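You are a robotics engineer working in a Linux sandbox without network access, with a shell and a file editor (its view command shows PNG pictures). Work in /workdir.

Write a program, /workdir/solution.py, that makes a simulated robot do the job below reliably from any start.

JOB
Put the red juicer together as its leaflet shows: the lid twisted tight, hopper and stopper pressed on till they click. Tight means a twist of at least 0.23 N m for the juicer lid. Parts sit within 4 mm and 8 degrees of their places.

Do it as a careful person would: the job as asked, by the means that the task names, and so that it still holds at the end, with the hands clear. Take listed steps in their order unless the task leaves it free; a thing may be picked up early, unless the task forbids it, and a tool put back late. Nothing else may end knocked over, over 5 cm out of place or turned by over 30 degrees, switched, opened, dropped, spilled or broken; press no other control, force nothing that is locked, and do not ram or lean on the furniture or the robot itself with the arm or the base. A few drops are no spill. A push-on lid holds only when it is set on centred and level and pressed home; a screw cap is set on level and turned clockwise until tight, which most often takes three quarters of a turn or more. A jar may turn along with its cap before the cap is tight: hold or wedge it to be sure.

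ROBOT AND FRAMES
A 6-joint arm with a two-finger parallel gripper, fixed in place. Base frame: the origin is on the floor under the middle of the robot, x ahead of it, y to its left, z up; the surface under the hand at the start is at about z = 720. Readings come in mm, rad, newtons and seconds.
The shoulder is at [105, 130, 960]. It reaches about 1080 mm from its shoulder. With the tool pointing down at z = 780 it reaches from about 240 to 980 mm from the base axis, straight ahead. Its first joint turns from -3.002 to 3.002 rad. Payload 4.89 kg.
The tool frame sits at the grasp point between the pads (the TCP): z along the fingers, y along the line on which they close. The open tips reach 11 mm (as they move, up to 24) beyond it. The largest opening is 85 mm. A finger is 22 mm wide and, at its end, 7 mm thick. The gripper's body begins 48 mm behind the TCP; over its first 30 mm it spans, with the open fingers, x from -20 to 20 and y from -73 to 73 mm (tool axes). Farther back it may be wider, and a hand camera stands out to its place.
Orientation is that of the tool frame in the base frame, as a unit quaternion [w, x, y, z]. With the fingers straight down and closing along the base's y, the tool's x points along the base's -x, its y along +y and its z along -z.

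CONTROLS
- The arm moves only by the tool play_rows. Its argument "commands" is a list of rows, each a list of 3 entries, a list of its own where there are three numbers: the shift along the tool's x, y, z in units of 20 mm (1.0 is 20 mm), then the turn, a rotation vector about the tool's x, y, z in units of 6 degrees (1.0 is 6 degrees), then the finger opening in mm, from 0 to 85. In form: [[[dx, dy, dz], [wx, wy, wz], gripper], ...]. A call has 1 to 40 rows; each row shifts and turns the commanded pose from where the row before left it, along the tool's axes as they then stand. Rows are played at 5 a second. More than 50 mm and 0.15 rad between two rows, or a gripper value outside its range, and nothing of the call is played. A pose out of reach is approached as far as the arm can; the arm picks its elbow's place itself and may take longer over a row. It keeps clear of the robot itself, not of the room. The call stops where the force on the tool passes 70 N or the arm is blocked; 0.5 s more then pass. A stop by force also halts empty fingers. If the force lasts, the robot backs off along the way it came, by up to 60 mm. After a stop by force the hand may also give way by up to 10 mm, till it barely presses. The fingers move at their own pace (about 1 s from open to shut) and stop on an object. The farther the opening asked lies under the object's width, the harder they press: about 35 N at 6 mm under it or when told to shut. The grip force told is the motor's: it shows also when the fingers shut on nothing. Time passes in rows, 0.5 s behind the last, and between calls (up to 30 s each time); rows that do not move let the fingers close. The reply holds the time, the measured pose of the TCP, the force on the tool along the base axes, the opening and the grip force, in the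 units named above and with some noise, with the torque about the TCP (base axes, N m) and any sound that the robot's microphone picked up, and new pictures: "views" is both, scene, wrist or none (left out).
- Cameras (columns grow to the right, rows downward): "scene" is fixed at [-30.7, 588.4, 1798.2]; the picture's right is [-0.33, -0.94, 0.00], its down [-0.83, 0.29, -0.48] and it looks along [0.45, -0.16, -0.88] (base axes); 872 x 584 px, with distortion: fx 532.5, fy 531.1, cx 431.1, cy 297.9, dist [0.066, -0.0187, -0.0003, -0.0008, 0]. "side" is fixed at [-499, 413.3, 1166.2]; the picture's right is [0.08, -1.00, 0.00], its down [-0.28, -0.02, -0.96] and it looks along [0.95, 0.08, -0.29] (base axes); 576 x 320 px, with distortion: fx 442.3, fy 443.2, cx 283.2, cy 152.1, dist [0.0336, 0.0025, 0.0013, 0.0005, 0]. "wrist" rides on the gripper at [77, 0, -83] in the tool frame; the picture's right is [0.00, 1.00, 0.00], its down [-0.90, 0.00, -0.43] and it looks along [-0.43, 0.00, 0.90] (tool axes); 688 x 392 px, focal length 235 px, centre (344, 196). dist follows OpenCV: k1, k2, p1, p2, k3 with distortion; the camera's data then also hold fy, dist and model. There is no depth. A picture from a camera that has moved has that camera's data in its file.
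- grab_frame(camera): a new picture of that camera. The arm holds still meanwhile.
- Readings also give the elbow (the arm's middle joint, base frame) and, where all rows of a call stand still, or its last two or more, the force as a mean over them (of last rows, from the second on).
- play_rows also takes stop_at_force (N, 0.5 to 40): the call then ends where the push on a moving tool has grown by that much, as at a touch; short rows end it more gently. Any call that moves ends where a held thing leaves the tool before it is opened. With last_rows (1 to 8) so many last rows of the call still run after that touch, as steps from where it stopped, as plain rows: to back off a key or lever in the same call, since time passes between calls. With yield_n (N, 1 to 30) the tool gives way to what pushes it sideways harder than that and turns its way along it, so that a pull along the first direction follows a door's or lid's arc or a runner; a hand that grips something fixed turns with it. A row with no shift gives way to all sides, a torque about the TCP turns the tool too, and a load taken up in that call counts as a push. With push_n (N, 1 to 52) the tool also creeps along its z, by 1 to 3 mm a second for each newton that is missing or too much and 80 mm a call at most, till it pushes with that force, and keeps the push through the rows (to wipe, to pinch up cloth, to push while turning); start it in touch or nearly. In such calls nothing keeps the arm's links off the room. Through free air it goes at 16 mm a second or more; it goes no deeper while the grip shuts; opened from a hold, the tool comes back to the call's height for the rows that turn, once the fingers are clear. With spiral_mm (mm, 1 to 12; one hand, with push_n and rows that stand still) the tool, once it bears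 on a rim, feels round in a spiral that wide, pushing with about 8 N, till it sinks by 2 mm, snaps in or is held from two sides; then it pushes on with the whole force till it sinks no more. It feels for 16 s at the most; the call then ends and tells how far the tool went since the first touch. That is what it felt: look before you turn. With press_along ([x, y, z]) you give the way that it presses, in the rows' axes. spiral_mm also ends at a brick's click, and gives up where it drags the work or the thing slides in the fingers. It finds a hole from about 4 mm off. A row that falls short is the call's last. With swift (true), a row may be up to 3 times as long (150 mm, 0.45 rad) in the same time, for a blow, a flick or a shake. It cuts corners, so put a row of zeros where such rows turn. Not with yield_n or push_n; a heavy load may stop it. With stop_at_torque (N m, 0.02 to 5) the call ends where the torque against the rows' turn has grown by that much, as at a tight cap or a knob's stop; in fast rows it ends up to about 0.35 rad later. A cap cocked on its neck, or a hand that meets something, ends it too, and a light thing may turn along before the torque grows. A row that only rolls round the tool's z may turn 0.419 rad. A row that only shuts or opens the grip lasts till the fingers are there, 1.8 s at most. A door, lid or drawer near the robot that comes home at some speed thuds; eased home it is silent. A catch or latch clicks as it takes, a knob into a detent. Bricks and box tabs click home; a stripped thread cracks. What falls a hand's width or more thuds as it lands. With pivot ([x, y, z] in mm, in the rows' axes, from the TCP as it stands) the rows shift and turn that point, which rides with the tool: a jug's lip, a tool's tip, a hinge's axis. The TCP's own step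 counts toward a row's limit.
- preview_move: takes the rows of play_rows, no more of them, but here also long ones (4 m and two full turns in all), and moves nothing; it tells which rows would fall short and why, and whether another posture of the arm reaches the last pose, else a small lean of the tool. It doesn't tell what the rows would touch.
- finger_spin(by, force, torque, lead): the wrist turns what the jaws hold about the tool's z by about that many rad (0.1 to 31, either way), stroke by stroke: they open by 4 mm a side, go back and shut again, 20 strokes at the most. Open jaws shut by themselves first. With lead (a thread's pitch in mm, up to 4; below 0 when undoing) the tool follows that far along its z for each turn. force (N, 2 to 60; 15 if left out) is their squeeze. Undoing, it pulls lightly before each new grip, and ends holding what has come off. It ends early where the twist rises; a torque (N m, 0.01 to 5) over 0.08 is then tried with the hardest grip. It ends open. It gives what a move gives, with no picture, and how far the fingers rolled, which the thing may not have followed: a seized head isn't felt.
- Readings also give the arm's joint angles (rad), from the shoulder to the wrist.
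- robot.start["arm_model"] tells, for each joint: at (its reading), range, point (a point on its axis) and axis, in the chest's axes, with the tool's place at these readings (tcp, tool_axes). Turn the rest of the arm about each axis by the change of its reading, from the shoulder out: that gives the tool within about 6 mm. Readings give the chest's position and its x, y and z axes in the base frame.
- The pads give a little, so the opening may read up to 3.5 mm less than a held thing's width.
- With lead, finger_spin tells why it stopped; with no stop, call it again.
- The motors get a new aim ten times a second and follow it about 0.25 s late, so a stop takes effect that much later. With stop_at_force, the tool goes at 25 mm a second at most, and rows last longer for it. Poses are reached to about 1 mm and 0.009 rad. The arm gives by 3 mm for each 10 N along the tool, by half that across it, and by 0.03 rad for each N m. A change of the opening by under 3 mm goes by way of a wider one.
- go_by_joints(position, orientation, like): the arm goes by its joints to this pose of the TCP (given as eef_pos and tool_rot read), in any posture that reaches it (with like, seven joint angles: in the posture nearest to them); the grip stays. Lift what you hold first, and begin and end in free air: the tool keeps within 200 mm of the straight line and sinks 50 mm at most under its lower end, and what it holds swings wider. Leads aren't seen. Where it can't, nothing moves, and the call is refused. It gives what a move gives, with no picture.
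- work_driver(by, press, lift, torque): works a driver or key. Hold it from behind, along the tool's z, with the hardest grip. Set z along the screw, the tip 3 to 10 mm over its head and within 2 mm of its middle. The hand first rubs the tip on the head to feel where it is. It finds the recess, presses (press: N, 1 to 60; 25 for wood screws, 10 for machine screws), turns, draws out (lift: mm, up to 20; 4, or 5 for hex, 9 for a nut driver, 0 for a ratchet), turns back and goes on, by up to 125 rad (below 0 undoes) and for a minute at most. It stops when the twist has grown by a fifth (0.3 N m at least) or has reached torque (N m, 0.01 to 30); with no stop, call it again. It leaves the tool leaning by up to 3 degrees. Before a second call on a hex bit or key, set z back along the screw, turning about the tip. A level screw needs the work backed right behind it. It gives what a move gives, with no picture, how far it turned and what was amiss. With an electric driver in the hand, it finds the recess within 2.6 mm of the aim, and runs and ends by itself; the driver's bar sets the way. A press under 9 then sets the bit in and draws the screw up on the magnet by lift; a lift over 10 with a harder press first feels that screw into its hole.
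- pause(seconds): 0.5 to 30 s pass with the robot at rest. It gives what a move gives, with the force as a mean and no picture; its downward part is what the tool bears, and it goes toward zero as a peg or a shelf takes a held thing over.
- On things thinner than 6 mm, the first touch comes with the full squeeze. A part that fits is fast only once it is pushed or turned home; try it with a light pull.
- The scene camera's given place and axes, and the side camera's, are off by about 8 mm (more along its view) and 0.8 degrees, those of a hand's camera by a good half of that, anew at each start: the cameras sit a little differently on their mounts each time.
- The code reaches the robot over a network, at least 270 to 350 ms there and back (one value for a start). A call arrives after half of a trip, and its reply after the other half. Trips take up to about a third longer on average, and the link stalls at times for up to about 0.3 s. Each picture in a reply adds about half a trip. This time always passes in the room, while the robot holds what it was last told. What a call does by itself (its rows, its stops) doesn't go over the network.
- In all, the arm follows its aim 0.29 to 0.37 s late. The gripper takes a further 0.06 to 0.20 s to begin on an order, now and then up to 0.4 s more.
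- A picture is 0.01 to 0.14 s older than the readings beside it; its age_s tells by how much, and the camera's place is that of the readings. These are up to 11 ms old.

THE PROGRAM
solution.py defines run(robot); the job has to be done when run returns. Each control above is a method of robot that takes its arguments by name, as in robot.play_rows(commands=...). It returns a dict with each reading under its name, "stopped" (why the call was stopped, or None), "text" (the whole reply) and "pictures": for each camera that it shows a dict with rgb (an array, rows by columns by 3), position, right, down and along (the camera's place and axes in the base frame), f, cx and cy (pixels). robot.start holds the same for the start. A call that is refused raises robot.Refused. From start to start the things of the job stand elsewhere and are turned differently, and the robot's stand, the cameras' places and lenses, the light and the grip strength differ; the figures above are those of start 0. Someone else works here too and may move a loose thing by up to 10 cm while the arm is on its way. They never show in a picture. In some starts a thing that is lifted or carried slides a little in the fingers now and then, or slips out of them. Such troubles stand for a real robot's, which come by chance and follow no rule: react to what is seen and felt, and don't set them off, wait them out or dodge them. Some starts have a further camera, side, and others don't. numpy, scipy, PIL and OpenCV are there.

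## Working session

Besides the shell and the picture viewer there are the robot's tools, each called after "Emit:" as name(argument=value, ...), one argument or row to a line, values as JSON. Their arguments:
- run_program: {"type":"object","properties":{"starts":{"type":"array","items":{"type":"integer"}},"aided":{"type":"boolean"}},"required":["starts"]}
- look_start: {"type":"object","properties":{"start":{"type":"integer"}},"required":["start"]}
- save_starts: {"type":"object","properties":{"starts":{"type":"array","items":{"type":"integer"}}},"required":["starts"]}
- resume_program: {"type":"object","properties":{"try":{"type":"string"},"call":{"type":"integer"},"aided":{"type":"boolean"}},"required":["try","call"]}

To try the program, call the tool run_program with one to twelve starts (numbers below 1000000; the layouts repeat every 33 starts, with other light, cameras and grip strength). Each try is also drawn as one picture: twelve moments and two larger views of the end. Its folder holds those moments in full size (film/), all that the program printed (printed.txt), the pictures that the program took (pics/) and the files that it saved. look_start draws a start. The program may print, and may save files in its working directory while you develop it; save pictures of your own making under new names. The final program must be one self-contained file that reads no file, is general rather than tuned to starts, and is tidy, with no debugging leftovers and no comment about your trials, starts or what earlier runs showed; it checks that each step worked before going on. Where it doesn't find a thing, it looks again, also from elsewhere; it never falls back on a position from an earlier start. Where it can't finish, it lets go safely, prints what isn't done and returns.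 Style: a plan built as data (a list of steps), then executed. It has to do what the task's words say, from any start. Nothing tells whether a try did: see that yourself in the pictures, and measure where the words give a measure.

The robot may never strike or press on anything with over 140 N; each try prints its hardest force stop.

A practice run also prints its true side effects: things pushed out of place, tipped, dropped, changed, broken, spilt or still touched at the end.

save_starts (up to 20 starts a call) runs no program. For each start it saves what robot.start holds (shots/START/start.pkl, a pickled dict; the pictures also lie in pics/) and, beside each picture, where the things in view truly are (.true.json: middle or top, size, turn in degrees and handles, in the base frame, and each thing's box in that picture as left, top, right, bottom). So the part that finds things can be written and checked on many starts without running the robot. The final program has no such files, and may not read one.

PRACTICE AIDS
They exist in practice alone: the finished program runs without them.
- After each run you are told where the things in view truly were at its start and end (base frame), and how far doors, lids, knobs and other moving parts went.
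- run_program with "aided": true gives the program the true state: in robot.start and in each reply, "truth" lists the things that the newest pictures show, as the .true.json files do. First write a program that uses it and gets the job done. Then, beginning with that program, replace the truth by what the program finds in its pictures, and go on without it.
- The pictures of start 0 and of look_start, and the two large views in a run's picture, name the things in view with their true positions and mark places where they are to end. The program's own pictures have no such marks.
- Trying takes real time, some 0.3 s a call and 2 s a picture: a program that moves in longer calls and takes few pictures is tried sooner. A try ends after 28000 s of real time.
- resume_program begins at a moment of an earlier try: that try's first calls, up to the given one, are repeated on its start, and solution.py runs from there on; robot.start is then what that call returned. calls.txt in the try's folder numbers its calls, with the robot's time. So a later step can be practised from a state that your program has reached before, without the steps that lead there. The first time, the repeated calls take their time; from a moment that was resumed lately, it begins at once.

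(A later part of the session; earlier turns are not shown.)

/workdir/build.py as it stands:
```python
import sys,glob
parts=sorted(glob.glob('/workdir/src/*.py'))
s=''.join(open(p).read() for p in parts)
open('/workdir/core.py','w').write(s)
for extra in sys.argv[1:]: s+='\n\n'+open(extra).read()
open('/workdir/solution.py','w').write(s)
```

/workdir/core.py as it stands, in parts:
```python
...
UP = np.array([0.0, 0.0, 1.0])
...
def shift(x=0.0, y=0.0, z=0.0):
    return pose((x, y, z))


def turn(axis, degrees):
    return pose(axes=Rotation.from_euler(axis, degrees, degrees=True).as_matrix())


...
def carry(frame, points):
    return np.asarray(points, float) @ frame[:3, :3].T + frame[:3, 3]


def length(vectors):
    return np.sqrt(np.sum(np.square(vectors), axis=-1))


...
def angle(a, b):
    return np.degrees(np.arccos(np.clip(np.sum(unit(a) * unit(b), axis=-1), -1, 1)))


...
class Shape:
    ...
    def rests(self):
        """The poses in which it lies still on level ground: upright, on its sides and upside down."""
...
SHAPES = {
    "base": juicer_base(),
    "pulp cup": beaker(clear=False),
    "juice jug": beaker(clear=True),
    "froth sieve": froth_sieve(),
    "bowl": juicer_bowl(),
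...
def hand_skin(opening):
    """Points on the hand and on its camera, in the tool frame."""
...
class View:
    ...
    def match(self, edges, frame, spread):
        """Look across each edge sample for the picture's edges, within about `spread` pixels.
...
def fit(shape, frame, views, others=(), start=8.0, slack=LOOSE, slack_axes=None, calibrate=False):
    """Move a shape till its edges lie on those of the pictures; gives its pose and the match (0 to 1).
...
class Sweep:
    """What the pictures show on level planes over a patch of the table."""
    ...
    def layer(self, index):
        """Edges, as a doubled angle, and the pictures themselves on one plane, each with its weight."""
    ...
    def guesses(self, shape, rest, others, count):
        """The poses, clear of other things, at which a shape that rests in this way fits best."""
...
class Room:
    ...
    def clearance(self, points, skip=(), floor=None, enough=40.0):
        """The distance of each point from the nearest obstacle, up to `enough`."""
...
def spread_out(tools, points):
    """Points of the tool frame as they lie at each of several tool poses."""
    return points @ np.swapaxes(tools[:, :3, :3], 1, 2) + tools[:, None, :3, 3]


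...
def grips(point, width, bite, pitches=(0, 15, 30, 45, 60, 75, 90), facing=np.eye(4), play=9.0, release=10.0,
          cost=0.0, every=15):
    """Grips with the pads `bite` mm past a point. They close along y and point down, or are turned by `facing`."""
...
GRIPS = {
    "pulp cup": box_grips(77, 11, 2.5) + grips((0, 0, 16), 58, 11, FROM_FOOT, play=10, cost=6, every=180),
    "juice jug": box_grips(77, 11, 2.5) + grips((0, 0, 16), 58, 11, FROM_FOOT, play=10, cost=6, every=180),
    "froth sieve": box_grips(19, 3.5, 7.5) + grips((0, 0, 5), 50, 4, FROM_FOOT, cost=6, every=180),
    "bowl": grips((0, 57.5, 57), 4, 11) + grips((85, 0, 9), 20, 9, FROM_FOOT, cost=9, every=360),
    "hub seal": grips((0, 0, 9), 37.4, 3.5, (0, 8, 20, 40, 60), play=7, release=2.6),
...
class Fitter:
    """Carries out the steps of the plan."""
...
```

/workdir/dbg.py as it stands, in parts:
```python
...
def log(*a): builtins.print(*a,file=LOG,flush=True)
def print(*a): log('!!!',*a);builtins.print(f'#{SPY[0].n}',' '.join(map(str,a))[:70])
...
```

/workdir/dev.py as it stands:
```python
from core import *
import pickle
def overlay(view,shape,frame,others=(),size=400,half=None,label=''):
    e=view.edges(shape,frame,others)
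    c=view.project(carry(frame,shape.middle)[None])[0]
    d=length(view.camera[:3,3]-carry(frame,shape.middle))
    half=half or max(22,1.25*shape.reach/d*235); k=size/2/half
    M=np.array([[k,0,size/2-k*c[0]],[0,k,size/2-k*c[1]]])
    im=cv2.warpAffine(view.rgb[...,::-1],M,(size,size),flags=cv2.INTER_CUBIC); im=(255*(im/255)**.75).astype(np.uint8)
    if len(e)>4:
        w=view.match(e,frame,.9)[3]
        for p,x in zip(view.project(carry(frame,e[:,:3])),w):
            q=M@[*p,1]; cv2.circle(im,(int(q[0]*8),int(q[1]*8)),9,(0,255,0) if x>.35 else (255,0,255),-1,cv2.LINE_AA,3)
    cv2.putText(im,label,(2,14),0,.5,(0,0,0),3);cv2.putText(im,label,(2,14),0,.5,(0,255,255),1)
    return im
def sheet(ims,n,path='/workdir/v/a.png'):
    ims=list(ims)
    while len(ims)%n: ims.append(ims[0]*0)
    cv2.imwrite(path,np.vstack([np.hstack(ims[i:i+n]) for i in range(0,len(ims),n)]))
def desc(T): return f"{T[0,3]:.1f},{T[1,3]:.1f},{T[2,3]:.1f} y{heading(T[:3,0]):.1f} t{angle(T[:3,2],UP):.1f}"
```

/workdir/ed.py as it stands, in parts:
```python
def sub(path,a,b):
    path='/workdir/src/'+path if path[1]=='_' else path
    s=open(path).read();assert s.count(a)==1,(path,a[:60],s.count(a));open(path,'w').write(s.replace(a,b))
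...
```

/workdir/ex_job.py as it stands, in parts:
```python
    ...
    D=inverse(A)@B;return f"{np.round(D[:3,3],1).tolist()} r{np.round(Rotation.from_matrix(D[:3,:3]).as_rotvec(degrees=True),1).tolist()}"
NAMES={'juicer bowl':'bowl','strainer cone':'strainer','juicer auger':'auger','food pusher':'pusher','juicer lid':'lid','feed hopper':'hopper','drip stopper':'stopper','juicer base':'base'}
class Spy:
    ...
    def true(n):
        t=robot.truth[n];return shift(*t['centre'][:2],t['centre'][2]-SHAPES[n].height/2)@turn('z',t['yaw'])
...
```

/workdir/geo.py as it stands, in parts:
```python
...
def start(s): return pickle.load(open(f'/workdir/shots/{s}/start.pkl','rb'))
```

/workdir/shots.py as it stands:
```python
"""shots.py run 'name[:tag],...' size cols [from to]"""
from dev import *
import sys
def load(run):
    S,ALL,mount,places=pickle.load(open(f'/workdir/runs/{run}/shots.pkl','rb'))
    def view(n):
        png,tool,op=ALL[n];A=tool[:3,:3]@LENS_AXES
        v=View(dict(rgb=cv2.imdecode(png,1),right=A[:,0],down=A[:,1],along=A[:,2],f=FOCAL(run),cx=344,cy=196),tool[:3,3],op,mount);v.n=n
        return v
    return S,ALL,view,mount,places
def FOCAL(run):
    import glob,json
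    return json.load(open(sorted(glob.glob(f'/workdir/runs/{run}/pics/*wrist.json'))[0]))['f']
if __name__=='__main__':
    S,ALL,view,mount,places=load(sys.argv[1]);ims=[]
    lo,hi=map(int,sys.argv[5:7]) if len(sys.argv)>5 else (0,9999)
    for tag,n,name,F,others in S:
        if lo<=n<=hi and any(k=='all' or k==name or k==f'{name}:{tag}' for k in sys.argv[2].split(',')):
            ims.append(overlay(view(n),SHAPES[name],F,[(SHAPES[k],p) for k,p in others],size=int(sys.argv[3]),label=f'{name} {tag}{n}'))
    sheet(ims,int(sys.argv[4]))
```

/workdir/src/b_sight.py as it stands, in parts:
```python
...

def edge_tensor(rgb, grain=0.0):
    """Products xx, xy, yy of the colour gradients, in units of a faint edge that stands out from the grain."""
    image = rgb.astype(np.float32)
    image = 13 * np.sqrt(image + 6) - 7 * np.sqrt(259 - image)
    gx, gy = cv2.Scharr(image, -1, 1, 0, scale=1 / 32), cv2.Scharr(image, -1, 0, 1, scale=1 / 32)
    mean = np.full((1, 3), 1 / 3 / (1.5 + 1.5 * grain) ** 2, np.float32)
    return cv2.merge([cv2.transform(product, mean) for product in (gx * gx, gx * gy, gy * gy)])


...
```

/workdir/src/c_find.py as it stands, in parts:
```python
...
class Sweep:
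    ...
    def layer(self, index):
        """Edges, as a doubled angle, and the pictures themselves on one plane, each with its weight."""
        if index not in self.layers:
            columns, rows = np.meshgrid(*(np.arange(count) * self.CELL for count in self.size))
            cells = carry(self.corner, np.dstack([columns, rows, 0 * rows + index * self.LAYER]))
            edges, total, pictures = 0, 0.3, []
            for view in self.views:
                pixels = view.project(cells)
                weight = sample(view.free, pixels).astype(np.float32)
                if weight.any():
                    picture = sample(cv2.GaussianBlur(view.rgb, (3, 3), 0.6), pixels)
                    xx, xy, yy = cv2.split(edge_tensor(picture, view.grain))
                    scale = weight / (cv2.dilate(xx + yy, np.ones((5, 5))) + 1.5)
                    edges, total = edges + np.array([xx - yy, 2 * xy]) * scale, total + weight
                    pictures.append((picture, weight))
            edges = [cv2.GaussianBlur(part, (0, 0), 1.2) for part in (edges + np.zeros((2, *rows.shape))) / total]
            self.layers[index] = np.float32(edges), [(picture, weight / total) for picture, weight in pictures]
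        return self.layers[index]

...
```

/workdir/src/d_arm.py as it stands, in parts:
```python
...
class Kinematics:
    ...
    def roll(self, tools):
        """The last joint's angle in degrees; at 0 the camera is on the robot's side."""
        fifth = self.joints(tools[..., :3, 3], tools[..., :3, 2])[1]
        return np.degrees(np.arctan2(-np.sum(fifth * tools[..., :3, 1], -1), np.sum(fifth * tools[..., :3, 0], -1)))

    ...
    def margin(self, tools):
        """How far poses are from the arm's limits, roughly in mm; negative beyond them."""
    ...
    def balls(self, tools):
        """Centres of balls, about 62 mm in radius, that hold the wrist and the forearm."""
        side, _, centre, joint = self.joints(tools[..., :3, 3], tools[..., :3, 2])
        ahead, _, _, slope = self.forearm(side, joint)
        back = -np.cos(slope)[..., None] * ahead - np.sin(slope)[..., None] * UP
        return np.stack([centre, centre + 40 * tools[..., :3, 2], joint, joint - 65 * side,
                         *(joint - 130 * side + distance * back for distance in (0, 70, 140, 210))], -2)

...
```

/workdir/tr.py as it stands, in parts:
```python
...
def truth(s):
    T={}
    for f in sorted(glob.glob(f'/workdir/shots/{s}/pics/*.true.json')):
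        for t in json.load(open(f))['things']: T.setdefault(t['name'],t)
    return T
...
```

View /workdir/v/a.png

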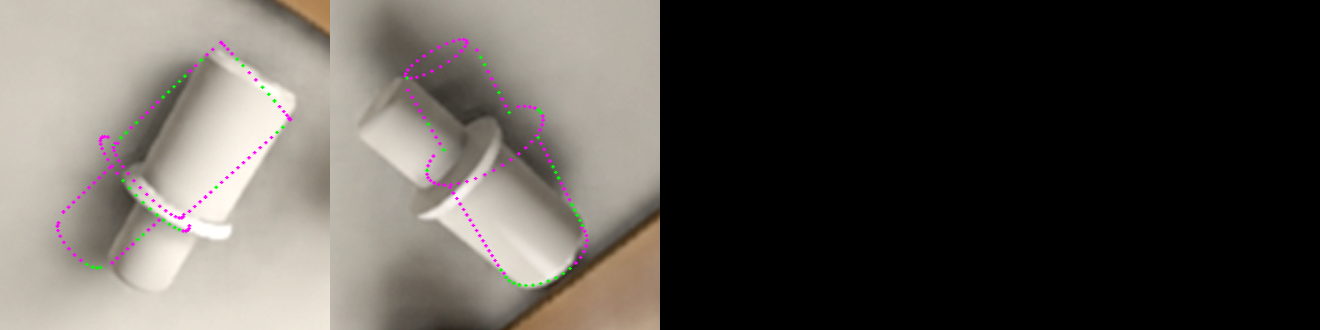

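```bash
cd /workdir; cat > t12.py <<'EOF'
import shots,sys,time
from dev import *
run='014_start20'
S,ALL,view,mount,places=shots.load(run)
P=np.array([329,476,741.])
views=[view(16),view(17)]
sh=SHAPES['pusher']
sweep=Sweep(views,shift(*P[:2],724),(170,170))
known=[(SHAPES[k],p) for k,p in places.items()]
rest=sh.rests()[1]
g=sweep.guesses(sh,rest,known,3)[0]
m=carry(g,sh.middle)
res=[]
for dx,dy in((0,0),(10,0),(-10,0),(0,10),(0,-10)):
  for dyaw in (0,-18,18):
    G=shift(dx,dy)@shift(*m)@turn('z',dyaw)@shift(*-m)@g
    F,sc=fit(sh,G,views,known,8,slack=(9,9,6,12,12,15))
    print(dx,dy,dyaw,desc(F),round(sc,2),np.round(carry(F,sh.middle)));res.append((sc,F))
F=max(res,key=lambda r:r[0])[1]
for st in (8,12,16,22):
    F2,sc=fit(sh,g,views,known,st,slack=(9,9,3,12,12,15));print(st,desc(F2),sc)
ims=[overlay(v,sh,F,known,330) for v in views]
for lev in (2,4):
    e,p=sweep.layer(int(724/8)+lev-0) if False else sweep.layer(lev)
    hsv=np.dstack([(np.arctan2(e[1],e[0])+np.pi)/2/np.pi*180,np.full(e[0].shape,255),np.clip(np.hypot(*e)*500,0,255)]).astype(np.uint8)
    ims.append(cv2.resize(cv2.cvtColor(hsv,cv2.COLOR_HSV2BGR)[45:125,45:125],(330,330),interpolation=0))
sheet(ims,4)
EOF
python3 t12.py
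```

```text
0 0 0 359.5,505.5,738.3 y-147.0 t84.2 0.18 [321. 484. 743.]
0 0 -18 357.6,503.8,737.9 y-157.0 t77.4 0.17 [319. 485. 747.]
0 0 18 344.2,519.6,737.4 y-123.8 t84.1 0.2 [323. 481. 742.]
10 0 0 360.2,506.3,738.3 y-144.4 t87.2 0.2 [324. 481. 740.]
10 0 -18 365.0,502.9,743.6 y-159.3 t82.9 0.14 [325. 485. 749.]
10 0 18 358.5,508.0,738.6 y-69.2 t86.8 0.58 [329. 476. 741.]
-10 0 0 352.4,514.2,738.1 y-143.9 t86.0 0.18 [318. 487. 741.]
-10 0 -18 357.5,503.6,738.8 y-161.4 t79.6 0.16 [318. 486. 747.]
-10 0 18 333.1,528.5,744.9 y90.5 t91.7 0.15 [310. 491. 744.]
0 10 0 353.6,517.3,742.9 y-142.5 t84.8 0.19 [319. 490. 747.]
0 10 -18 360.5,504.7,738.7 y-161.2 t86.0 0.12 [319. 490. 742.]
0 10 18 349.5,519.4,738.2 y-114.7 t83.2 0.19 [318. 489. 743.]
0 -10 0 359.6,506.6,738.3 y-142.8 t86.6 0.24 [325. 479. 741.]
0 -10 -18 362.6,500.1,741.3 y-162.3 t86.9 0.18 [323. 481. 744.]
0 -10 18 358.5,508.0,738.6 y-70.5 t86.8 0.58 [329. 476. 741.]
8 358.9,504.6,738.7 y-147.2 t81.9 0.16467931758326604
12 358.3,504.4,738.5 y-145.8 t79.5 0.19092840275685247
16 359.2,504.7,739.0 y-146.0 t82.6 0.17426151336820206
22 358.5,508.0,738.8 y167.5 t86.7 0.5793967359994086
```

View /workdir/v/a.png

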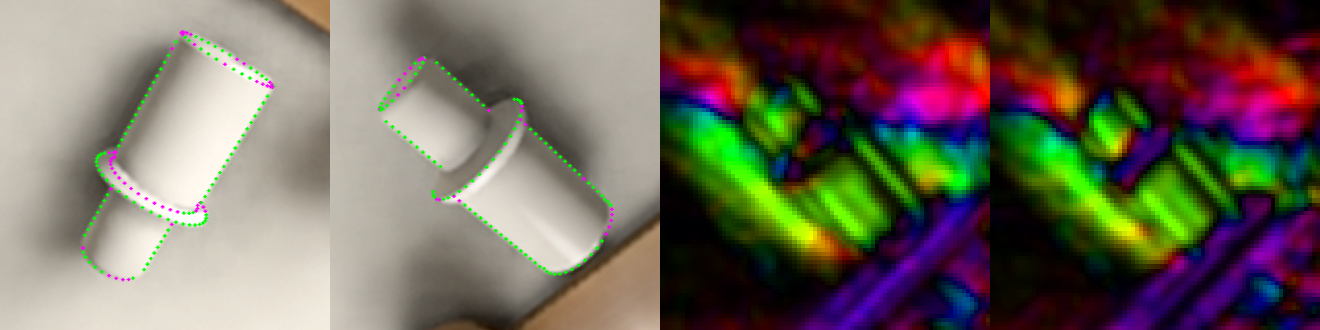

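```bash
cd /workdir; cat > t13.py <<'EOF'
"""benchmark of the coarse search: rank of the true pose among the guesses"""
import shots,sys,time,re,glob,core
from dev import *
def tensor(sig):
    def f(rgb,grain=0.0):
        image = rgb.astype(np.float32)
        image = 13 * np.sqrt(image + 6) - 7 * np.sqrt(259 - image)
        if sig and rgb.shape[:2]!=(392,688): image=(image-cv2.GaussianBlur(image,(0,0),sig))*1.3
        gx, gy = cv2.Scharr(image, -1, 1, 0, scale=1 / 32), cv2.Scharr(image, -1, 0, 1, scale=1 / 32)
        mean = np.full((1, 3), 1 / 3 / (1.5 + 1.5 * grain) ** 2, np.float32)
        return cv2.merge([cv2.transform(product, mean) for product in (gx * gx, gx * gy, gy * gy)])
    return f
sig=float(sys.argv[1]);core.edge_tensor=tensor(sig)
res={}
for run in sorted(glob.glob('runs/014_*'))+['runs/012_start8','runs/012_start24','runs/012_start28','runs/012_start6','runs/012_start2']:
    run=run[5:]
    try: S,ALL,view,mount,places=shots.load(run)
    except Exception as e: continue
    L=open(f'runs/{run}/log.txt').read().split('\n')
    i=[k for k,l in enumerate(L) if l.startswith('calibrate True')][0]
    ns=[int(re.match(r'  #(\d+)',l)[1]) for l in L[i:] if re.match(r'  #\d+ play\d+P',l)][:8]
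    first={}
    for tag,n,name,F,others in S:
        if tag=='m' and name not in first and F[2,3]<760: first[name]=(F,[x[1] for x in S if x[0]=='m' and x[2]==name][:2],others)
    if run=='014_start20': first['pusher']=(shift(358.5,508,738.6)@turn('z',-132.7)@turn('y',86.8),[16,17],[])
    base=places['base'];b=base if base[:3,1]@base[:3,3]>0 else base@turn('z',180)
    sw=Sweep([view(n) for n in ns],b@shift(0,-40,-4),(630,340))
    for name,(F,pair,others) in first.items():
        sh=SHAPES[name];m=carry(F,sh.middle)
        rest=min(sh.rests(),key=lambda r:abs(angle(r[:3,2],UP)-angle(F[:3,2],UP)))
        key=name+('' if rest[2,2]>.99 else ' lying')
        for kind,s in (('survey',sw),('close',Sweep([view(n) for n in pair],shift(m[0]+20,m[1]-15,724),(150,150)))):
            G=s.guesses(sh,rest,[(SHAPES['base'],base)],6)
            d=[length((carry(g,sh.middle)-m)[:2])+(0.4*angle(g[:3,2],F[:3,2])) for g in G]
            r=[k for k,x in enumerate(d) if x<10]
            res.setdefault((key,kind),[]).append(str(r[0]) if r else '-')
for k in sorted(res): print(f'{k[0]:14}{k[1]:7}',''.join(res[k]))
EOF
(python3 t13.py 0 > v/b0.txt 2>&1 &  python3 t13.py 2.0 > v/b2.txt 2>&1; wait); paste v/b0.txt <(cut -c22- v/b2.txt)
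```

```text
auger         close   00000000000	 00-00000000
auger         survey  00000000000	 00000000000
bowl          close   000000000000	 000000000000
bowl          survey  000000000000	 000000000000
froth sieve   close   000000000000	 000000000000
froth sieve   survey  000000000000	 000000000000
hopper        close   00000000000	 00000000000
hopper        survey  00000000100	 00000001100
hub seal      close   0-000000000	 0-000000000
hub seal      survey  0-000000000	 0-000000000
juice jug     close   000000000000	 000000000000
juice jug     survey  00000-000000	 000000000000
lid           close   00000000000	 00000000000
lid           survey  00000000000	 00000000000
pulp cup      close   000000000000	 000000000000
pulp cup      survey  000000000000	 00000000-000
pusher        close   000000	 000000
pusher        survey  000000	 000000
pusher lying  close   0--0000	 0000000
pusher lying  survey  0000005	 000000-
stopper       close   00000000000	 00000000000
stopper       survey  00000000000	 00000000000
strainer      close   0000-000000	 000--000000
strainer      survey  00000001100	 00000001000
wiper frame   close   00000000000	 00000000000
wiper frame   survey  00000000000	 00000000000
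```

```bash
cd /workdir; sed -i 's/image=(image-cv2.GaussianBlur(image,(0,0),sig))\*1.3/image=(image-K*cv2.GaussianBlur(image,(0,0),sig))*1.3/; s/^sig=float(sys.argv\[1\]);/sig=float(sys.argv[1]);K=float(sys.argv[2]);/' t13.py
sed -i "s/            res.setdefault/            if not r: print(run,key,kind,np.round(d),desc(F),file=sys.stderr)\n            res.setdefault/" t13.py
(python3 t13.py 4 1 > v/b3.txt 2>v/e3.txt &  python3 t13.py 2.5 0.8 > v/b4.txt 2>v/e4.txt; wait); paste v/b0.txt <(cut -c22- v/b2.txt) <(cut -c22- v/b3.txt) <(cut -c22- v/b4.txt); cat v/e3.txt v/e4.txt
```

```text
auger         close   00000000000	 00-00000000	 00-00000000	 00-00000000
auger         survey  00000000000	 00000000000	 00000000000	 00000000000
bowl          close   000000000000	 000000000000	 000000000000	 000000000000
bowl          survey  000000000000	 000000000000	 000000000000	 000000000000
froth sieve   close   000000000000	 000000000000	 000000000000	 000000000000
froth sieve   survey  000000000000	 000000000000	 000000000000	 000000000000
hopper        close   00000000000	 00000000000	 00000000000	 00000000000
hopper        survey  00000000100	 00000001100	 00000000100	 00000001100
hub seal      close   0-000000000	 0-000000000	 0-000000000	 0-000000000
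hub seal      survey  0-000000000	 0-000000000	 0-000000000	 0-000000000
juice jug     close   000000000000	 000000000000	 000000000000	 000000000000
juice jug     survey  00000-000000	 000000000000	 000000000000	 000000000000
lid           close   00000000000	 00000000000	 00000000000	 00000000000
lid           survey  00000000000	 00000000000	 00000000000	 00000000000
pulp cup      close   000000000000	 000000000000	 000000000000	 000000000000
pulp cup      survey  000000000000	 00000000-000	 00000000-000	 00000000-000
pusher        close   000000	 000000	 000000	 000000
pusher        survey  000000	 000000	 000000	 000000
pusher lying  close   0--0000	 0000000	 0000000	 0000000
pusher lying  survey  0000005	 000000-	 0000004	 0000004
stopper       close   00000000000	 00000000000	 00000000000	 00000000000
stopper       survey  00000000000	 00000000000	 00000000000	 00000000000
strainer      close   0000-000000	 000--000000	 000--000000	 000--000000
strainer      survey  00000001100	 00000001000	 00000001000	 00000001000
wiper frame   close   00000000000	 00000000000	 00000000000	 00000000000
wiper frame   survey  00000000000	 00000000000	 00000000000	 00000000000
014_start11 hub seal survey [ 12. 163. 261. 231. 144. 213.] 449.9,308.4,727.3 y-44.6 t25.3
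014_start11 hub seal close [ 11. 155. 118. 183. 160.  91.] 449.9,308.4,727.3 y-44.6 t25.3
014_start13 auger close [ 11.  88. 111. 143. 101. 130.] 434.7,315.8,727.3 y-37.1 t14.9
014_start14 strainer close [ 13. 123.  93. 104. 125. 102.] 790.2,455.0,726.3 y-55.4 t9.9
014_start15 strainer close [ 70. 115. 110. 126.  95.  80.] 828.8,282.0,727.5 y-44.1 t0.2
014_start7 pulp cup survey [ 10. 794. 852. 850. 551. 633.] 586.8,163.4,726.6 y39.2 t9.3
014_start11 hub seal survey [ 12. 168. 260. 233. 146. 213.] 449.9,308.4,727.3 y-44.6 t25.3
014_start11 hub seal close [ 11. 155. 118. 183.  52.  58.] 449.9,308.4,727.3 y-44.6 t25.3
014_start13 auger close [ 11.  81.  96. 130. 113. 101.] 434.7,315.8,727.3 y-37.1 t14.9
014_start14 strainer close [ 13. 123. 104.  93. 125.  97.] 790.2,455.0,726.3 y-55.4 t9.9
014_start15 strainer close [ 70. 112. 126.  79. 115.  79.] 828.8,282.0,727.5 y-44.1 t0.2
014_start7 pulp cup survey [ 10. 794. 850. 852. 551. 633.] 586.8,163.4,726.6 y39.2 t9.3
```

```bash
cd /workdir; cat > /tmp/e.py <<'EOF'
from ed import *
sub('src/b_sight.py','''def edge_tensor(rgb, grain=0.0):
    """Products xx, xy, yy of the colour gradients, in units of a faint edge that stands out from the grain."""
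    image = rgb.astype(np.float32)
    image = 13 * np.sqrt(image + 6) - 7 * np.sqrt(259 - image)
''','''def edge_tensor(rgb, grain=0.0, shadows=0.0):
    """Products xx, xy, yy of the colour gradients, in units of a faint edge that stands out from the grain.

    Slopes that are wider than `shadows` pixels are left out.
    """
    image = rgb.astype(np.float32)
    image = 13 * np.sqrt(image + 6) - 7 * np.sqrt(259 - image)
    if shadows:
        image = 1.3 * (image - cv2.GaussianBlur(image, (0, 0), shadows))
''')
sub('src/c_find.py','edge_tensor(picture, view.grain))','edge_tensor(picture, view.grain, shadows=4))')
EOF
cat ed.py; PYTHONPATH=. python3 /tmp/e.py; python3 build.py dbg.py; grep -v '^  #' runs/014_start32/log.txt | cut -c1-700 | head -30
```

```text
def sub(path,a,b):
    path='/workdir/src/'+path if path[1]=='_' else path
    s=open(path).read();assert s.count(a)==1,(path,a[:60],s.count(a));open(path,'w').write(s.replace(a,b))
def between(path,a,b,new):
    path='/workdir/src/'+path if path[1]=='_' else path
    s=open(path).read();assert s.count(a)==1,(path,a,s.count(a));i=s.index(a);j=s.index(b,i+1) if b else len(s);open(path,'w').write(s[:i]+new+s[j:])
calibrate True 675.5,512.6,720.5 y135 t0.4 677.7,507.5,728.0 y-45 t0.0 [-4.6,3.5,-7.7]r[-0.0,-0.2,-0.2]
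search_round wiper frame [235. 801. 750.] 200 True 237.5,799.0,725.2 y0 t6.6
search_round pusher [780. 675. 741.] 200 True 748.3,644.5,738.2 y45 t86.1
survey () pulp cup 876.2,486.2,728.1 y40 t0.5; juice jug 845.4,131.6,728.1 y40 t0.5; froth sieve 502.8,421.1,728.3 y36 t0.0; bowl 504.1,772.8,728.1 y-45 t0.3; hub seal 595.1,206.2,720.4 y-45 t2.2; wiper frame 237.5,799.0,725.2 y0 t6.6; strainer 808.0,253.0,727.9 y-44 t0.6; auger 443.7,495.4,728.1 y-40 t0.4; lid 415.8,634.8,728.2 y-43 t0.3; hopper 1082.5,295.1,726.9 y-45 t14.8; pusher 748.3,644.5,738.2 y45 t86.1; packing ring 653.0,341.6,728.4 y-45 t2.5; stopper 714.6,212.9,728.3 y-45 t2.2
measure pusher 748.2,644.6,738.2 y26 t86.3 0.53
!!! aside pusher
!!! the pusher can't be gripped where it lies
measure pusher 748.2,644.2,738.4 y54 t86.0 0.52
!!! aside pusher
!!! the pusher can't be gripped where it lies
measure pusher 748.2,644.5,738.3 y35 t86.3 0.53
!!! aside pusher
!!! the pusher can't be gripped where it lies
measure pusher 748.3,644.7,738.1 y64 t86.4 0.54
!!! aside pusher
!!! the pusher can't be gripped where it lies
measure pusher 748.5,644.6,737.9 y31 t85.8 0.52
!!! aside pusher
!!! the pusher can't be gripped where it lies
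!!! Giving up: the pusher can't be gripped where it lies.
!!! Not done: pulp cup, juice jug, froth sieve, bowl, hub seal, wiper frame, strainer, auger, lid, hopper, pusher, stopper
```

```bash
cd /workdir; for r in runs/014_*; do echo "== $r $(tail -1 $r/calls.txt | cut -c1-60)"; cat $r/printed.txt | tr '\n' '|' | cut -c1-900; echo; done
```

```text
== runs/014_start10 229 799.8 s play_rows
#19 aside hub seal|#95 the hub seal is no longer where it was|#229 The juicer is put together.|

== runs/014_start11 234 828.1 s play_rows
#19 aside pusher|#234 The juicer is put together.|

== runs/014_start13 223 747.9 s play_rows
#17 aside pulp cup|#20 the pulp cup is no longer where it was|#223 The juicer is put together.|

== runs/014_start14 225 768.9 s play_rows
#19 aside hub seal|#44 the pulp cup does not sit in its place|#225 The juicer is put together.|

== runs/014_start15 223 749.2 s play_rows
#17 aside pusher|#223 The juicer is put together.|

== runs/014_start20 60 284.8 s play_rows
#59 Giving up: the pusher is nowhere to be seen.|#60 Not done: pulp cup, juice jug, froth sieve, bowl, hub seal, wiper fram|

== runs/014_start23 267 943.3 s play_rows
#21 aside pusher|#97 the arm was stopped on its way (stopped in row 18: the held thing left|#102 aside hub seal|#150 the strainer is no longer where it was|#229 the pusher has slipped out|#267 The juicer is put together.|

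== runs/014_start25 239 802.7 s play_rows
#87 aside hub seal|#239 The juicer is put together.|

== runs/014_start32 35 190.7 s play_rows
#21 aside pusher|#21 the pusher can't be gripped where it lies|#24 aside pusher|#24 the pusher can't be gripped where it lies|#27 aside pusher|#27 the pusher can't be gripped where it lies|#30 aside pusher|#30 the pusher can't be gripped where it lies|#33 aside pusher|#33 the pusher can't be gripped where it lies|#34 Giving up: the pusher can't be gripped where it lies.|#35 Not done: pulp cup, juice jug, froth sieve, bowl, hub seal, wiper fram|

== runs/014_start5 222 799.5 s play_rows
#222 The juicer is put together.|

== runs/014_start7 219 750.7 s play_rows
#219 The juicer is put together.|

== runs/014_start9 248 853.2 s play_rows
#37 the juice jug has slipped out|#77 the arm was stopped on its way (stopped in row 8: the held thing left |#154 the arm was stopped on its way (stopped in row 8: the held thing left |#248 The juicer is put together.|
```

```bash
cd /workdir; cat > t9.py <<'EOF'
import shots,sys,time
from dev import *
run='014_start32'
S,ALL,view,mount,places=shots.load(run)
class R: start=pickle.load(open(f'shots/{run[9:]}/start.pkl','rb'))
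f=Fitter(R);f.room.places=dict(places);f.room.bench=places['base']
K=f.arm.kinematics;print(K.foot,K.upper,K.fore,K.wrist,K.hand,K.offset)
P=places['pusher'];print(desc(P),P[:3,2])
for g in GRIPS['pusher']:
    fr=np.array([turn('z',y)@g.frame for y in range(0,360,15)]);T=P@fr
    i=np.argmin(T[:,2,2]);t=T[i:i+1]
    hand=hand_skin(g.opening)
    print(g.width,round(float(angle(g.frame[:3,2],-UP))),np.round(t[0,:3,2],2),'roll',np.round(K.roll(t)),'margin',np.round([K.margin(x)[0] for x in (t,t@shift(z=-48),shift(z=40)@t)]),'floor',round(spread_out(t,hand)[...,2].min(),1),'gap',round(f.room.clearance(spread_out(t,hand),skip=('pusher',),floor=-np.inf).min(),1),'arm',round(f.room.clearance(K.balls(t),enough=90).min()-64,1))
cv2.imwrite('v/a.png',cv2.imread(f'runs/{run}/pics/000_scene.png'))
EOF
python3 t9.py
```

```text
[ 60.1   0.  960.2] 424.99284710361906 392.0516034258636 100.00622000000003 241.99999999999997 134.07354
748.5,644.6,737.9 y31.0 t85.8 [0.71193387 0.69848027 0.0726325 ]
26 90 [ 0.06  0.04 -1.  ] roll [-9.] margin [-84. -83. -86.] floor 734.1 gap -15.8 arm 5.5
26 75 [-0.12 -0.14 -0.98] roll [-8.] margin [-154. -166. -157.] floor 733.0 gap -23.7 arm -23.9
26 60 [-0.3  -0.32 -0.9 ] roll [-6.] margin [-226. -250. -229.] floor 730.9 gap -23.7 arm -68.5
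26 45 [-0.46 -0.47 -0.76] roll [-5.] margin [-295. -329. -298.] floor 729.7 gap -55.4 arm -124.3
26 30 [-0.58 -0.59 -0.56] roll [-3.] margin [-359. -399. -360.] floor 729.3 gap -83.4 arm -168.7
26 15 [-0.67 -0.66 -0.33] roll [-1.] margin [-413. -458. -412.] floor 716.2 gap -98.4 arm -198.7
26 0 [-0.71 -0.7  -0.07] roll [0.] margin [-456. -503. -453.] floor 692.2 gap -99.5 arm -212.2
26 15 [-0.67 -0.66 -0.33] roll [179.] margin [-413. -458. -412.] floor 674.0 gap -98.4 arm -198.7
26 30 [-0.58 -0.59 -0.56] roll [177.] margin [-359. -399. -360.] floor 706.2 gap -83.4 arm -168.7
26 45 [-0.46 -0.47 -0.76] roll [175.] margin [-295. -329. -298.] floor 729.7 gap -59.9 arm -124.3
26 60 [-0.3  -0.32 -0.9 ] roll [174.] margin [-226. -250. -229.] floor 730.9 gap -45.0 arm -68.5
26 75 [-0.12 -0.14 -0.98] roll [172.] margin [-154. -166. -157.] floor 733.0 gap -23.7 arm -23.9
26 90 [ 0.06  0.04 -1.  ] roll [171.] margin [-84. -83. -86.] floor 734.1 gap -15.8 arm 5.5
36 150 [ 0.65  0.62 -0.44] roll [-6.] margin [ 90. 103. 100.] floor 684.8 gap -41.5 arm -76.0
36 135 [ 0.55  0.52 -0.65] roll [-8.] margin [ 91. 132.  97.] floor 718.4 gap -35.5 arm -54.2
36 120 [ 0.41  0.38 -0.83] roll [-9.] margin [66. 96. 68.] floor 728.5 gap -25.5 arm -41.1
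36 105 [ 0.25  0.22 -0.94] roll [-9.] margin [20. 35. 19.] floor 730.4 gap -12.5 arm -16.3
36 90 [ 0.06  0.04 -1.  ] roll [-9.] margin [-42. -41. -44.] floor 732.9 gap 2.0 arm 26.0
36 75 [-0.12 -0.14 -0.98] roll [-8.] margin [-111. -124. -114.] floor 731.7 gap -7.5 arm -10.1
36 60 [-0.3  -0.32 -0.9 ] roll [-7.] margin [-183. -208. -186.] floor 729.5 gap -17.5 arm -26.6
36 45 [-0.46 -0.47 -0.76] roll [-5.] margin [-253. -287. -255.] floor 728.0 gap -24.2 arm -82.4
36 45 [-0.46 -0.47 -0.76] roll [175.] margin [-253. -287. -255.] floor 728.0 gap -24.2 arm -82.4
36 60 [-0.3  -0.32 -0.9 ] roll [173.] margin [-183. -208. -186.] floor 729.5 gap -17.5 arm -26.6
36 75 [-0.12 -0.14 -0.98] roll [172.] margin [-111. -124. -114.] floor 731.7 gap -7.5 arm -10.1
36 90 [ 0.06  0.04 -1.  ] roll [171.] margin [-42. -41. -44.] floor 732.9 gap 2.0 arm 26.0
36 105 [ 0.25  0.22 -0.94] roll [171.] margin [-5. -4. -5.] floor 730.4 gap 4.2 arm -16.3
36 120 [ 0.41  0.38 -0.83] roll [171.] margin [-5. -5. -5.] floor 728.5 gap -2.0 arm -41.1
36 135 [ 0.55  0.52 -0.65] roll [172.] margin [-9. -8. -9.] floor 727.5 gap -35.5 arm -54.2
36 150 [ 0.65  0.62 -0.44] roll [174.] margin [-15. -14. -15.] floor 724.5 gap -41.5 arm -76.0
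```

View /workdir/v/a.png

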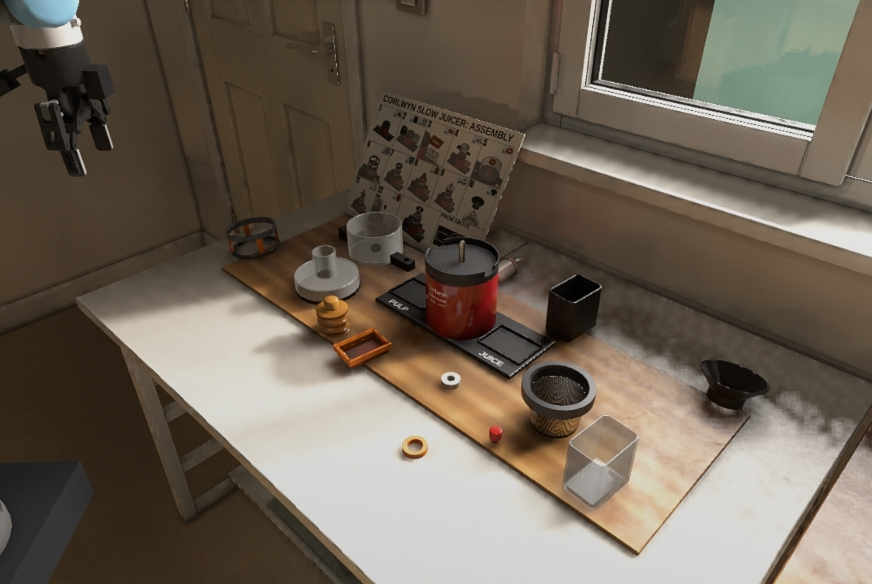

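```bash
cd /workdir; cat >> t9.py <<'EOF'
print()
for z in (14,24,34):
 for g in grips((0,0,z),36,7,(90,97,105,112),play=7):
    fr=np.array([turn('z',y)@g.frame for y in range(0,360,15)]);T=P@fr
    for i in np.argsort(T[:,2,2])[:5]:
        t=T[i:i+1];hand=hand_skin(g.opening)
        m=min(K.margin(x)[0] for x in (t,t@shift(z=-48),shift(z=40)@t))
        if m<-6: continue
        c=f.room.clearance(spread_out(t,hand),skip=('pusher',),floor=-np.inf)[0]
        print(z,round(float(angle(g.frame[:3,2],-UP))),np.round(t[0,:3,2],2),'roll',np.round(K.roll(t)),'margin',round(m),'floor',round(spread_out(t,hand)[...,2].min(),1),'gap',round(c.min(),1),np.round(hand[c.argmin()]),'arm',np.round(f.room.clearance(K.balls(t),enough=90)[0]-64))
print(K.roll_limit)
EOF
python3 t9.py | tail -n +33
```

```text
14 112 [ 0.33  0.3  -0.9 ] roll [-10.] margin 65 floor 729.1 gap -29.5 [ 103.  -16. -122.] arm [ 26.   0.  -8. -10.  -6.  26.  26.  26.]
14 112 [ 0.16  0.47 -0.87] roll [-8.] margin 63 floor 722.2 gap -41.0 [ 103.  -16. -105.] arm [ 10. -10. -19. -11.  23.  26.  26.  26.]
14 112 [ 0.49  0.12 -0.86] roll [-12.] margin 61 floor 721.2 gap -10.5 [103. -16. -89.] arm [ 26.  14.  13. -22. -22.  25.  26.  26.]
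14 112 [-0.01  0.62 -0.78] roll [-8.] margin 55 floor 715.3 gap -41.0 [  87.    0. -122.] arm [  6. -24. -29.  -1.  26.  26.  26.  26.]
14 112 [ 0.64 -0.04 -0.77] roll [-15.] margin 50 floor 714.5 gap 0.0 [103. -16. -72.] arm [ 26.  26.  26.  -9. -53.   3.  26.  26.]
14 105 [ 0.25  0.22 -0.94] roll [-10.] margin 40 floor 730.1 gap -25.5 [ 103.  -16. -122.] arm [ 26.  17.  14. -11.  14.  26.  26.  26.]
14 105 [ 0.07  0.4  -0.92] roll [-10.] margin 38 floor 723.2 gap -37.5 [ 103.  -16. -105.] arm [ 26.   6. -16.   8.  26.  26.  26.  26.]
14 105 [ 0.42  0.04 -0.91] roll [-10.] margin 37 floor 722.2 gap -4.5 [103. -16. -72.] arm [ 26.  26.  25.  -1. -22.  26.  26.  26.]
14 105 [-0.1   0.56 -0.82] roll [-12.] margin 30 floor 716.1 gap -39.5 [ 103.    0. -122.] arm [ 24.  -3. -14.  10.  26.  26.  26.  26.]
14 105 [ 0.58 -0.13 -0.81] roll [-11.] margin 28 floor 715.3 gap 7.0 [-11.  32.  -1.] arm [ 26.  26.  26.  -2. -27.   6.  26.  26.]
14 97 [ 0.15  0.12 -0.98] roll [-10.] margin 7 floor 731.4 gap -14.5 [ 103.  -16. -105.] arm [26. 26. 26.  6. 24. 26. 26. 26.]
14 97 [-0.03  0.31 -0.95] roll [-12.] margin 4 floor 724.4 gap -27.0 [ 103.  -16. -105.] arm [26. 26.  7. 19. 26. 26. 26. 26.]
14 97 [ 0.33 -0.06 -0.94] roll [-7.] margin 6 floor 723.4 gap 4.0 [103. -16. -72.] arm [26. 26. 26. 18. -7. 26. 26. 26.]
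14 97 [-0.21  0.47 -0.86] roll [-16.] margin -4 floor 717.3 gap -26.5 [ 103.    0. -105.] arm [26. 22.  5. 26. 26. 26. 26. 26.]
14 97 [ 0.49 -0.24 -0.84] roll [-6.] margin -1 floor 716.4 gap 5.6 [-8. 37. -1.] arm [26. 26. 26. 16. -6. 10. 26. 26.]
14 97 [ 0.15  0.12 -0.98] roll [170.] margin -4 floor 731.4 gap 10.2 [  8. -36.   9.] arm [26. 26. 26.  6. 24. 26. 26. 26.]
14 97 [-0.03  0.31 -0.95] roll [168.] margin 4 floor 724.4 gap 11.3 [  6. -32.  21.] arm [26. 26.  7. 19. 26. 26. 26. 26.]
14 97 [-0.21  0.47 -0.86] roll [164.] margin -4 floor 717.3 gap 13.4 [  6. -32.  21.] arm [26. 22.  5. 26. 26. 26. 26. 26.]
14 105 [ 0.25  0.22 -0.94] roll [170.] margin -4 floor 730.1 gap 6.4 [ -57.   16. -122.] arm [ 26.  17.  14. -11.  14.  26.  26.  26.]
14 105 [ 0.07  0.4  -0.92] roll [170.] margin -2 floor 723.2 gap -2.0 [ -57.   16. -122.] arm [ 26.   6. -16.   8.  26.  26.  26.  26.]
14 105 [ 0.42  0.04 -0.91] roll [170.] margin -6 floor 722.2 gap -0.9 [103. -16. -72.] arm [ 26.  26.  25.  -1. -22.  26.  26.  26.]
14 105 [-0.1   0.56 -0.82] roll [168.] margin 3 floor 716.1 gap -2.0 [ -57.  -16. -122.] arm [ 24.  -3. -14.  10.  26.  26.  26.  26.]
14 105 [ 0.58 -0.13 -0.81] roll [169.] margin -6 floor 715.3 gap -9.0 [103. -16. -72.] arm [ 26.  26.  26.  -2. -27.   6.  26.  26.]
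14 112 [ 0.33  0.3  -0.9 ] roll [170.] margin -4 floor 729.1 gap -4.5 [ -57.   16. -122.] arm [ 26.   0.  -8. -10.  -6.  26.  26.  26.]
14 112 [ 0.49  0.12 -0.86] roll [168.] margin 0 floor 721.2 gap 8.0 [  8. -36.   9.] arm [ 26.  14.  13. -22. -22.  25.  26.  26.]
14 112 [ 0.64 -0.04 -0.77] roll [165.] margin 7 floor 714.5 gap 6.8 [103. -16. -72.] arm [ 26.  26.  26.  -9. -53.   3.  26.  26.]
24 112 [ 0.33  0.3  -0.9 ] roll [-10.] margin 55 floor 729.8 gap -26.0 [ 103.  -16. -122.] arm [ 26.   3.  -8. -18.  -7.  26.  26.  26.]
24 112 [ 0.16  0.47 -0.87] roll [-8.] margin 53 floor 722.9 gap -41.0 [ 103.  -16. -122.] arm [ 17.  -6. -27. -12.  19.  26.  26.  26.]
24 112 [ 0.49  0.12 -0.86] roll [-12.] margin 51 floor 721.9 gap -5.5 [ 103.  -16. -105.] arm [ 26.  19.  11. -22. -22.  19.  26.  26.]
24 112 [-0.01  0.62 -0.78] roll [-7.] margin 45 floor 716.0 gap -41.0 [ 103.  -16. -122.] arm [  8. -19. -27.  -5.  26.  26.  26.  26.]
24 112 [ 0.64 -0.04 -0.77] roll [-15.] margin 40 floor 715.2 gap 2.0 [-8. 37. -1.] arm [ 26.  26.  26. -12. -50.  -4.  26.  26.]
24 105 [ 0.25  0.22 -0.94] roll [-10.] margin 30 floor 730.8 gap -20.0 [ 103.  -16. -122.] arm [ 26.  22.  14. -13.  13.  26.  26.  26.]
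24 105 [ 0.07  0.4  -0.92] roll [-10.] margin 27 floor 723.9 gap -34.0 [ 103.  -16. -122.] arm [ 26.  10. -16.   5.  26.  26.  26.  26.]
24 105 [ 0.42  0.04 -0.91] roll [-10.] margin 27 floor 722.9 gap 2.0 [103. -16. -89.] arm [ 26.  26.  25.  -1. -26.  26.  26.  26.]
24 105 [-0.1   0.56 -0.82] roll [-12.] margin 20 floor 716.9 gap -35.0 [ 103.    0. -122.] arm [ 26.   3. -16.   9.  26.  26.  26.  26.]
24 105 [ 0.58 -0.13 -0.81] roll [-11.] margin 18 floor 716.0 gap 2.1 [-8. 37. -1.] arm [ 26.  26.  26.  -2. -26.   0.  26.  26.]
24 97 [ 0.15  0.12 -0.98] roll [-9.] margin -3 floor 732.1 gap -7.5 [ 103.  -16. -122.] arm [26. 26. 26.  9. 25. 26. 26. 26.]
24 97 [-0.03  0.31 -0.95] roll [-12.] margin -6 floor 725.2 gap -17.0 [ 103.  -16. -105.] arm [26. 26.  9. 21. 26. 26. 26. 26.]
24 97 [ 0.33 -0.06 -0.94] roll [-7.] margin -4 floor 724.1 gap 2.9 [-8. 37. -1.] arm [26. 26. 26. 20. -4. 20. 26. 26.]
24 97 [ 0.15  0.12 -0.98] roll [171.] margin -5 floor 732.1 gap 7.3 [  8. -36.   9.] arm [26. 26. 26.  9. 25. 26. 26. 26.]
24 97 [-0.03  0.31 -0.95] roll [168.] margin -6 floor 725.2 gap 10.5 [  8. -36.   9.] arm [26. 26.  9. 21. 26. 26. 26. 26.]
24 105 [ 0.25  0.22 -0.94] roll [170.] margin -4 floor 730.8 gap 7.3 [  8. -36.   9.] arm [ 26.  22.  14. -13.  13.  26.  26.  26.]
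24 105 [ 0.07  0.4  -0.92] roll [170.] margin -2 floor 723.9 gap 8.1 [ -57.   16. -122.] arm [ 26.  10. -16.   5.  26.  26.  26.  26.]
24 105 [ 0.42  0.04 -0.91] roll [170.] margin -6 floor 722.9 gap -2.1 [103. -16. -72.] arm [ 26.  26.  25.  -1. -26.  26.  26.  26.]
24 105 [-0.1   0.56 -0.82] roll [168.] margin 2 floor 716.9 gap 8.1 [ -57.  -16. -122.] arm [ 26.   3. -16.   9.  26.  26.  26.  26.]
24 105 [ 0.58 -0.13 -0.81] roll [169.] margin -6 floor 716.0 gap -17.5 [103. -16. -72.] arm [ 26.  26.  26.  -2. -26.   0.  26.  26.]
24 112 [ 0.33  0.3  -0.9 ] roll [170.] margin -4 floor 729.8 gap 4.0 [ -57.   16. -122.] arm [ 26.   3.  -8. -18.  -7.  26.  26.  26.]
24 112 [ 0.49  0.12 -0.86] roll [168.] margin 0 floor 721.9 gap 6.2 [  8. -36.   9.] arm [ 26.  19.  11. -22. -22.  19.  26.  26.]
24 112 [ 0.64 -0.04 -0.77] roll [165.] margin 7 floor 715.2 gap -1.7 [103. -16. -72.] arm [ 26.  26.  26. -12. -50.  -4.  26.  26.]
34 112 [ 0.33  0.3  -0.9 ] roll [-9.] margin 45 floor 730.6 gap -20.5 [ 103.  -16. -122.] arm [ 26.   7.  -8. -26.  -8.  26.  26.  26.]
34 112 [ 0.16  0.47 -0.87] roll [-8.] margin 42 floor 723.6 gap -34.0 [ 103.  -16. -122.] arm [ 24.  -4. -34. -13.  16.  26.  26.  26.]
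34 112 [ 0.49  0.12 -0.86] roll [-12.] margin 41 floor 722.7 gap -0.5 [ 103.  -16. -122.] arm [ 26.  24.  10. -23. -31.  14.  26.  26.]
34 112 [-0.01  0.62 -0.78] roll [-7.] margin 35 floor 716.7 gap -35.5 [ 103.    0. -122.] arm [ 12. -13. -25.  -8.  26.  26.  26.  26.]
34 112 [ 0.64 -0.04 -0.77] roll [-15.] margin 30 floor 715.9 gap -0.1 [-20.  38. -21.] arm [ 26.  26.  26. -14. -47. -11.  26.  26.]
34 105 [ 0.25  0.22 -0.94] roll [-9.] margin 20 floor 731.6 gap -13.0 [ 103.  -16. -122.] arm [ 26.  26.  15. -14.  11.  26.  26.  26.]
34 105 [ 0.07  0.4  -0.92] roll [-10.] margin 17 floor 724.6 gap -25.0 [ 103.  -16. -122.] arm [ 26.  16. -15.   3.  26.  26.  26.  26.]
34 105 [ 0.42  0.04 -0.91] roll [-10.] margin 17 floor 723.6 gap 2.0 [-20.  38. -21.] arm [ 26.  26.  25.  -0. -27.  23.  26.  26.]
34 105 [-0.1   0.56 -0.82] roll [-11.] margin 10 floor 717.6 gap -25.0 [ 103.    0. -122.] arm [ 26.  11. -15.   9.  26.  26.  26.  26.]
34 105 [ 0.58 -0.13 -0.81] roll [-11.] margin 8 floor 716.8 gap -4.8 [-20.  38. -21.] arm [ 26.  26.  26.  -2. -25.  -5.  26.  26.]
34 105 [ 0.25  0.22 -0.94] roll [171.] margin -5 floor 731.6 gap 6.2 [  8. -37.  -1.] arm [ 26.  26.  15. -14.  11.  26.  26.  26.]
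34 105 [ 0.07  0.4  -0.92] roll [170.] margin -3 floor 724.6 gap 10.2 [  0. -36.   9.] arm [ 26.  16. -15.   3.  26.  26.  26.  26.]
34 105 [-0.1   0.56 -0.82] roll [169.] margin 1 floor 717.6 gap 11.8 [-11. -32.  21.] arm [ 26.  11. -15.   9.  26.  26.  26.  26.]
34 105 [ 0.58 -0.13 -0.81] roll [169.] margin -6 floor 716.8 gap -26.1 [103. -16. -72.] arm [ 26.  26.  26.  -2. -25.  -5.  26.  26.]
34 112 [ 0.33  0.3  -0.9 ] roll [171.] margin -5 floor 730.6 gap 6.2 [  8. -37.  -1.] arm [ 26.   7.  -8. -26.  -8.  26.  26.  26.]
34 112 [ 0.49  0.12 -0.86] roll [168.] margin 0 floor 722.7 gap -1.7 [103. -16. -72.] arm [ 26.  24.  10. -23. -31.  14.  26.  26.]
34 112 [ 0.64 -0.04 -0.77] roll [165.] margin 7 floor 715.9 gap -10.3 [103. -16. -72.] arm [ 26.  26.  26. -14. -47. -11.  26.  26.]
175.00021824019274
```

```bash
cd /workdir; cat tr.py; python3 - <<'EOF'
import json,glob
f=sorted(glob.glob('/workdir/shots/32/pics/*.true.json'));print(f)
d=json.load(open(f[0]));print(json.dumps(d)[:900])
EOF
```

```text
import json,glob,pickle,numpy as np
def truth(s):
    T={}
    for f in sorted(glob.glob(f'/workdir/shots/{s}/pics/*.true.json')):
        for t in json.load(open(f))['things']: T.setdefault(t['name'],t)
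    return T
if __name__=='__main__':
    A=[truth(s) for s in range(40)]
    names=sorted({n for a in A for n in a})
    for n in names:
        print(n)
        print(' | '.join(f"{s}:{a[n]['centre'][0]:.0f},{a[n]['centre'][1]:.0f},{a[n]['centre'][2]:.0f} y{a[n]['yaw']:.0f} t{a[n]['tilt']}" if n in a else f'{s}:-' for s,a in enumerate(A) if s<35))
        print({tuple(a[n]['size']) for a in A if n in a}, {k for a in A if n in a for k in a[n]})
    for s in range(0,40):
        d=pickle.load(open(f'shots/{s}/start.pkl','rb'))
        print(s,d['eef_pos'],d['chest position'],d['pictures']['scene']['position'],d['pictures']['scene']['f'],d['pictures']['wrist']['f'],'side' in d['pictures'])
['/workdir/shots/32/pics/000_scene.true.json', '/workdir/shots/32/pics/000_side.true.json', '/workdir/shots/32/pics/000_wrist.true.json']
{"time_s": 0.0, "things": [{"name": "juice jug", "centre": [845.0, 132.0, 772.0], "size": [84.0, 58.0, 88.0], "yaw": -140.0, "tilt": 0, "foot_top_z": [728.0, 816.0], "box": [562, 414, 639, 511]}, {"name": "pulp cup", "centre": [877.0, 486.0, 772.0], "size": [84.0, 58.0, 88.0], "yaw": -140.0, "tilt": 0, "foot_top_z": [728.0, 816.0], "box": [545, 274, 602, 343]}, {"name": "froth sieve", "centre": [502.0, 421.0, 739.0], "size": [84.0, 58.0, 22.0], "yaw": 36.0, "tilt": 0, "foot_top_z": [728.0, 750.0], "box": [333, 327, 392, 369]}, {"name": "juicer bowl", "centre": [506.0, 771.0, 762.0], "size": [220.0, 118.0, 68.0], "yaw": -45.0, "tilt": 0, "foot_top_z": [728.0, 796.0], "box": [338, 212, 415, 272]}, {"name": "hub seal", "centre": [595.0, 207.0, 725.0], "size": [38.0, 36.0, 10.0], "yaw": 165.0, "tilt": 0, "foot_top_z": [720.0, 729.0], "box": [402, 436, 428, 459]}, {"name": "wiper frame", "cen
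```

```bash
cd /workdir; cat > t14.py <<'EOF'
from tr import *
import cv2
A=[truth(s) for s in range(33)]
print({n for a in A for n in a})
b=[n for n in A[0] if 'base' in n or 'motor' in n];print(b)
im=np.full((800,1300,3),255,np.uint8)
ab={'juice jug':'J','pulp cup':'C','froth sieve':'f','juicer bowl':'B','hub seal':'o','wiper frame':'W','food pusher':'P'}
for s,a in enumerate(A):
    B=a[b[0]];c=np.array(B['centre'][:2]);y=np.radians(B['yaw']);x=np.array([np.cos(y),np.sin(y)]);yy=np.array([-x[1],x[0]])
    if yy@c<0:x,yy=-x,-yy
    print(s,B['centre'],B['yaw'],end=' | ')
    for n,t in a.items():
        p=np.array(t['centre'][:2])-c;q=(int(650+p@x),int(400-p@yy))
        k=ab.get(n,n.split()[-1][:2]);cv2.putText(im,k,(q[0]-5,q[1]+5),0,.45,(0,0,255) if t['tilt']>30 else (200,0,0) if t['tilt']>3 else (0,0,0),1)
cv2.imwrite('v/a.png',im)
EOF
python3 t14.py
```

```text
{'wiper frame', 'juicer lid', 'juicer bowl', 'juicer base', 'juicer auger', 'strainer cone', 'feed hopper', 'packing ring', 'pulp cup', 'food pusher', 'froth sieve', 'oak board', 'hub seal', 'juice jug', 'drip stopper'}
[]Traceback (most recent call last):
  File "/workdir/t14.py", line 9, in <module>
    B=a[b[0]];c=np.array(B['centre'][:2]);y=np.radians(B['yaw']);x=np.array([np.cos(y),np.sin(y)]);yy=np.array([-x[1],x[0]])
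        ~^^^
IndexError: list index out of range
```

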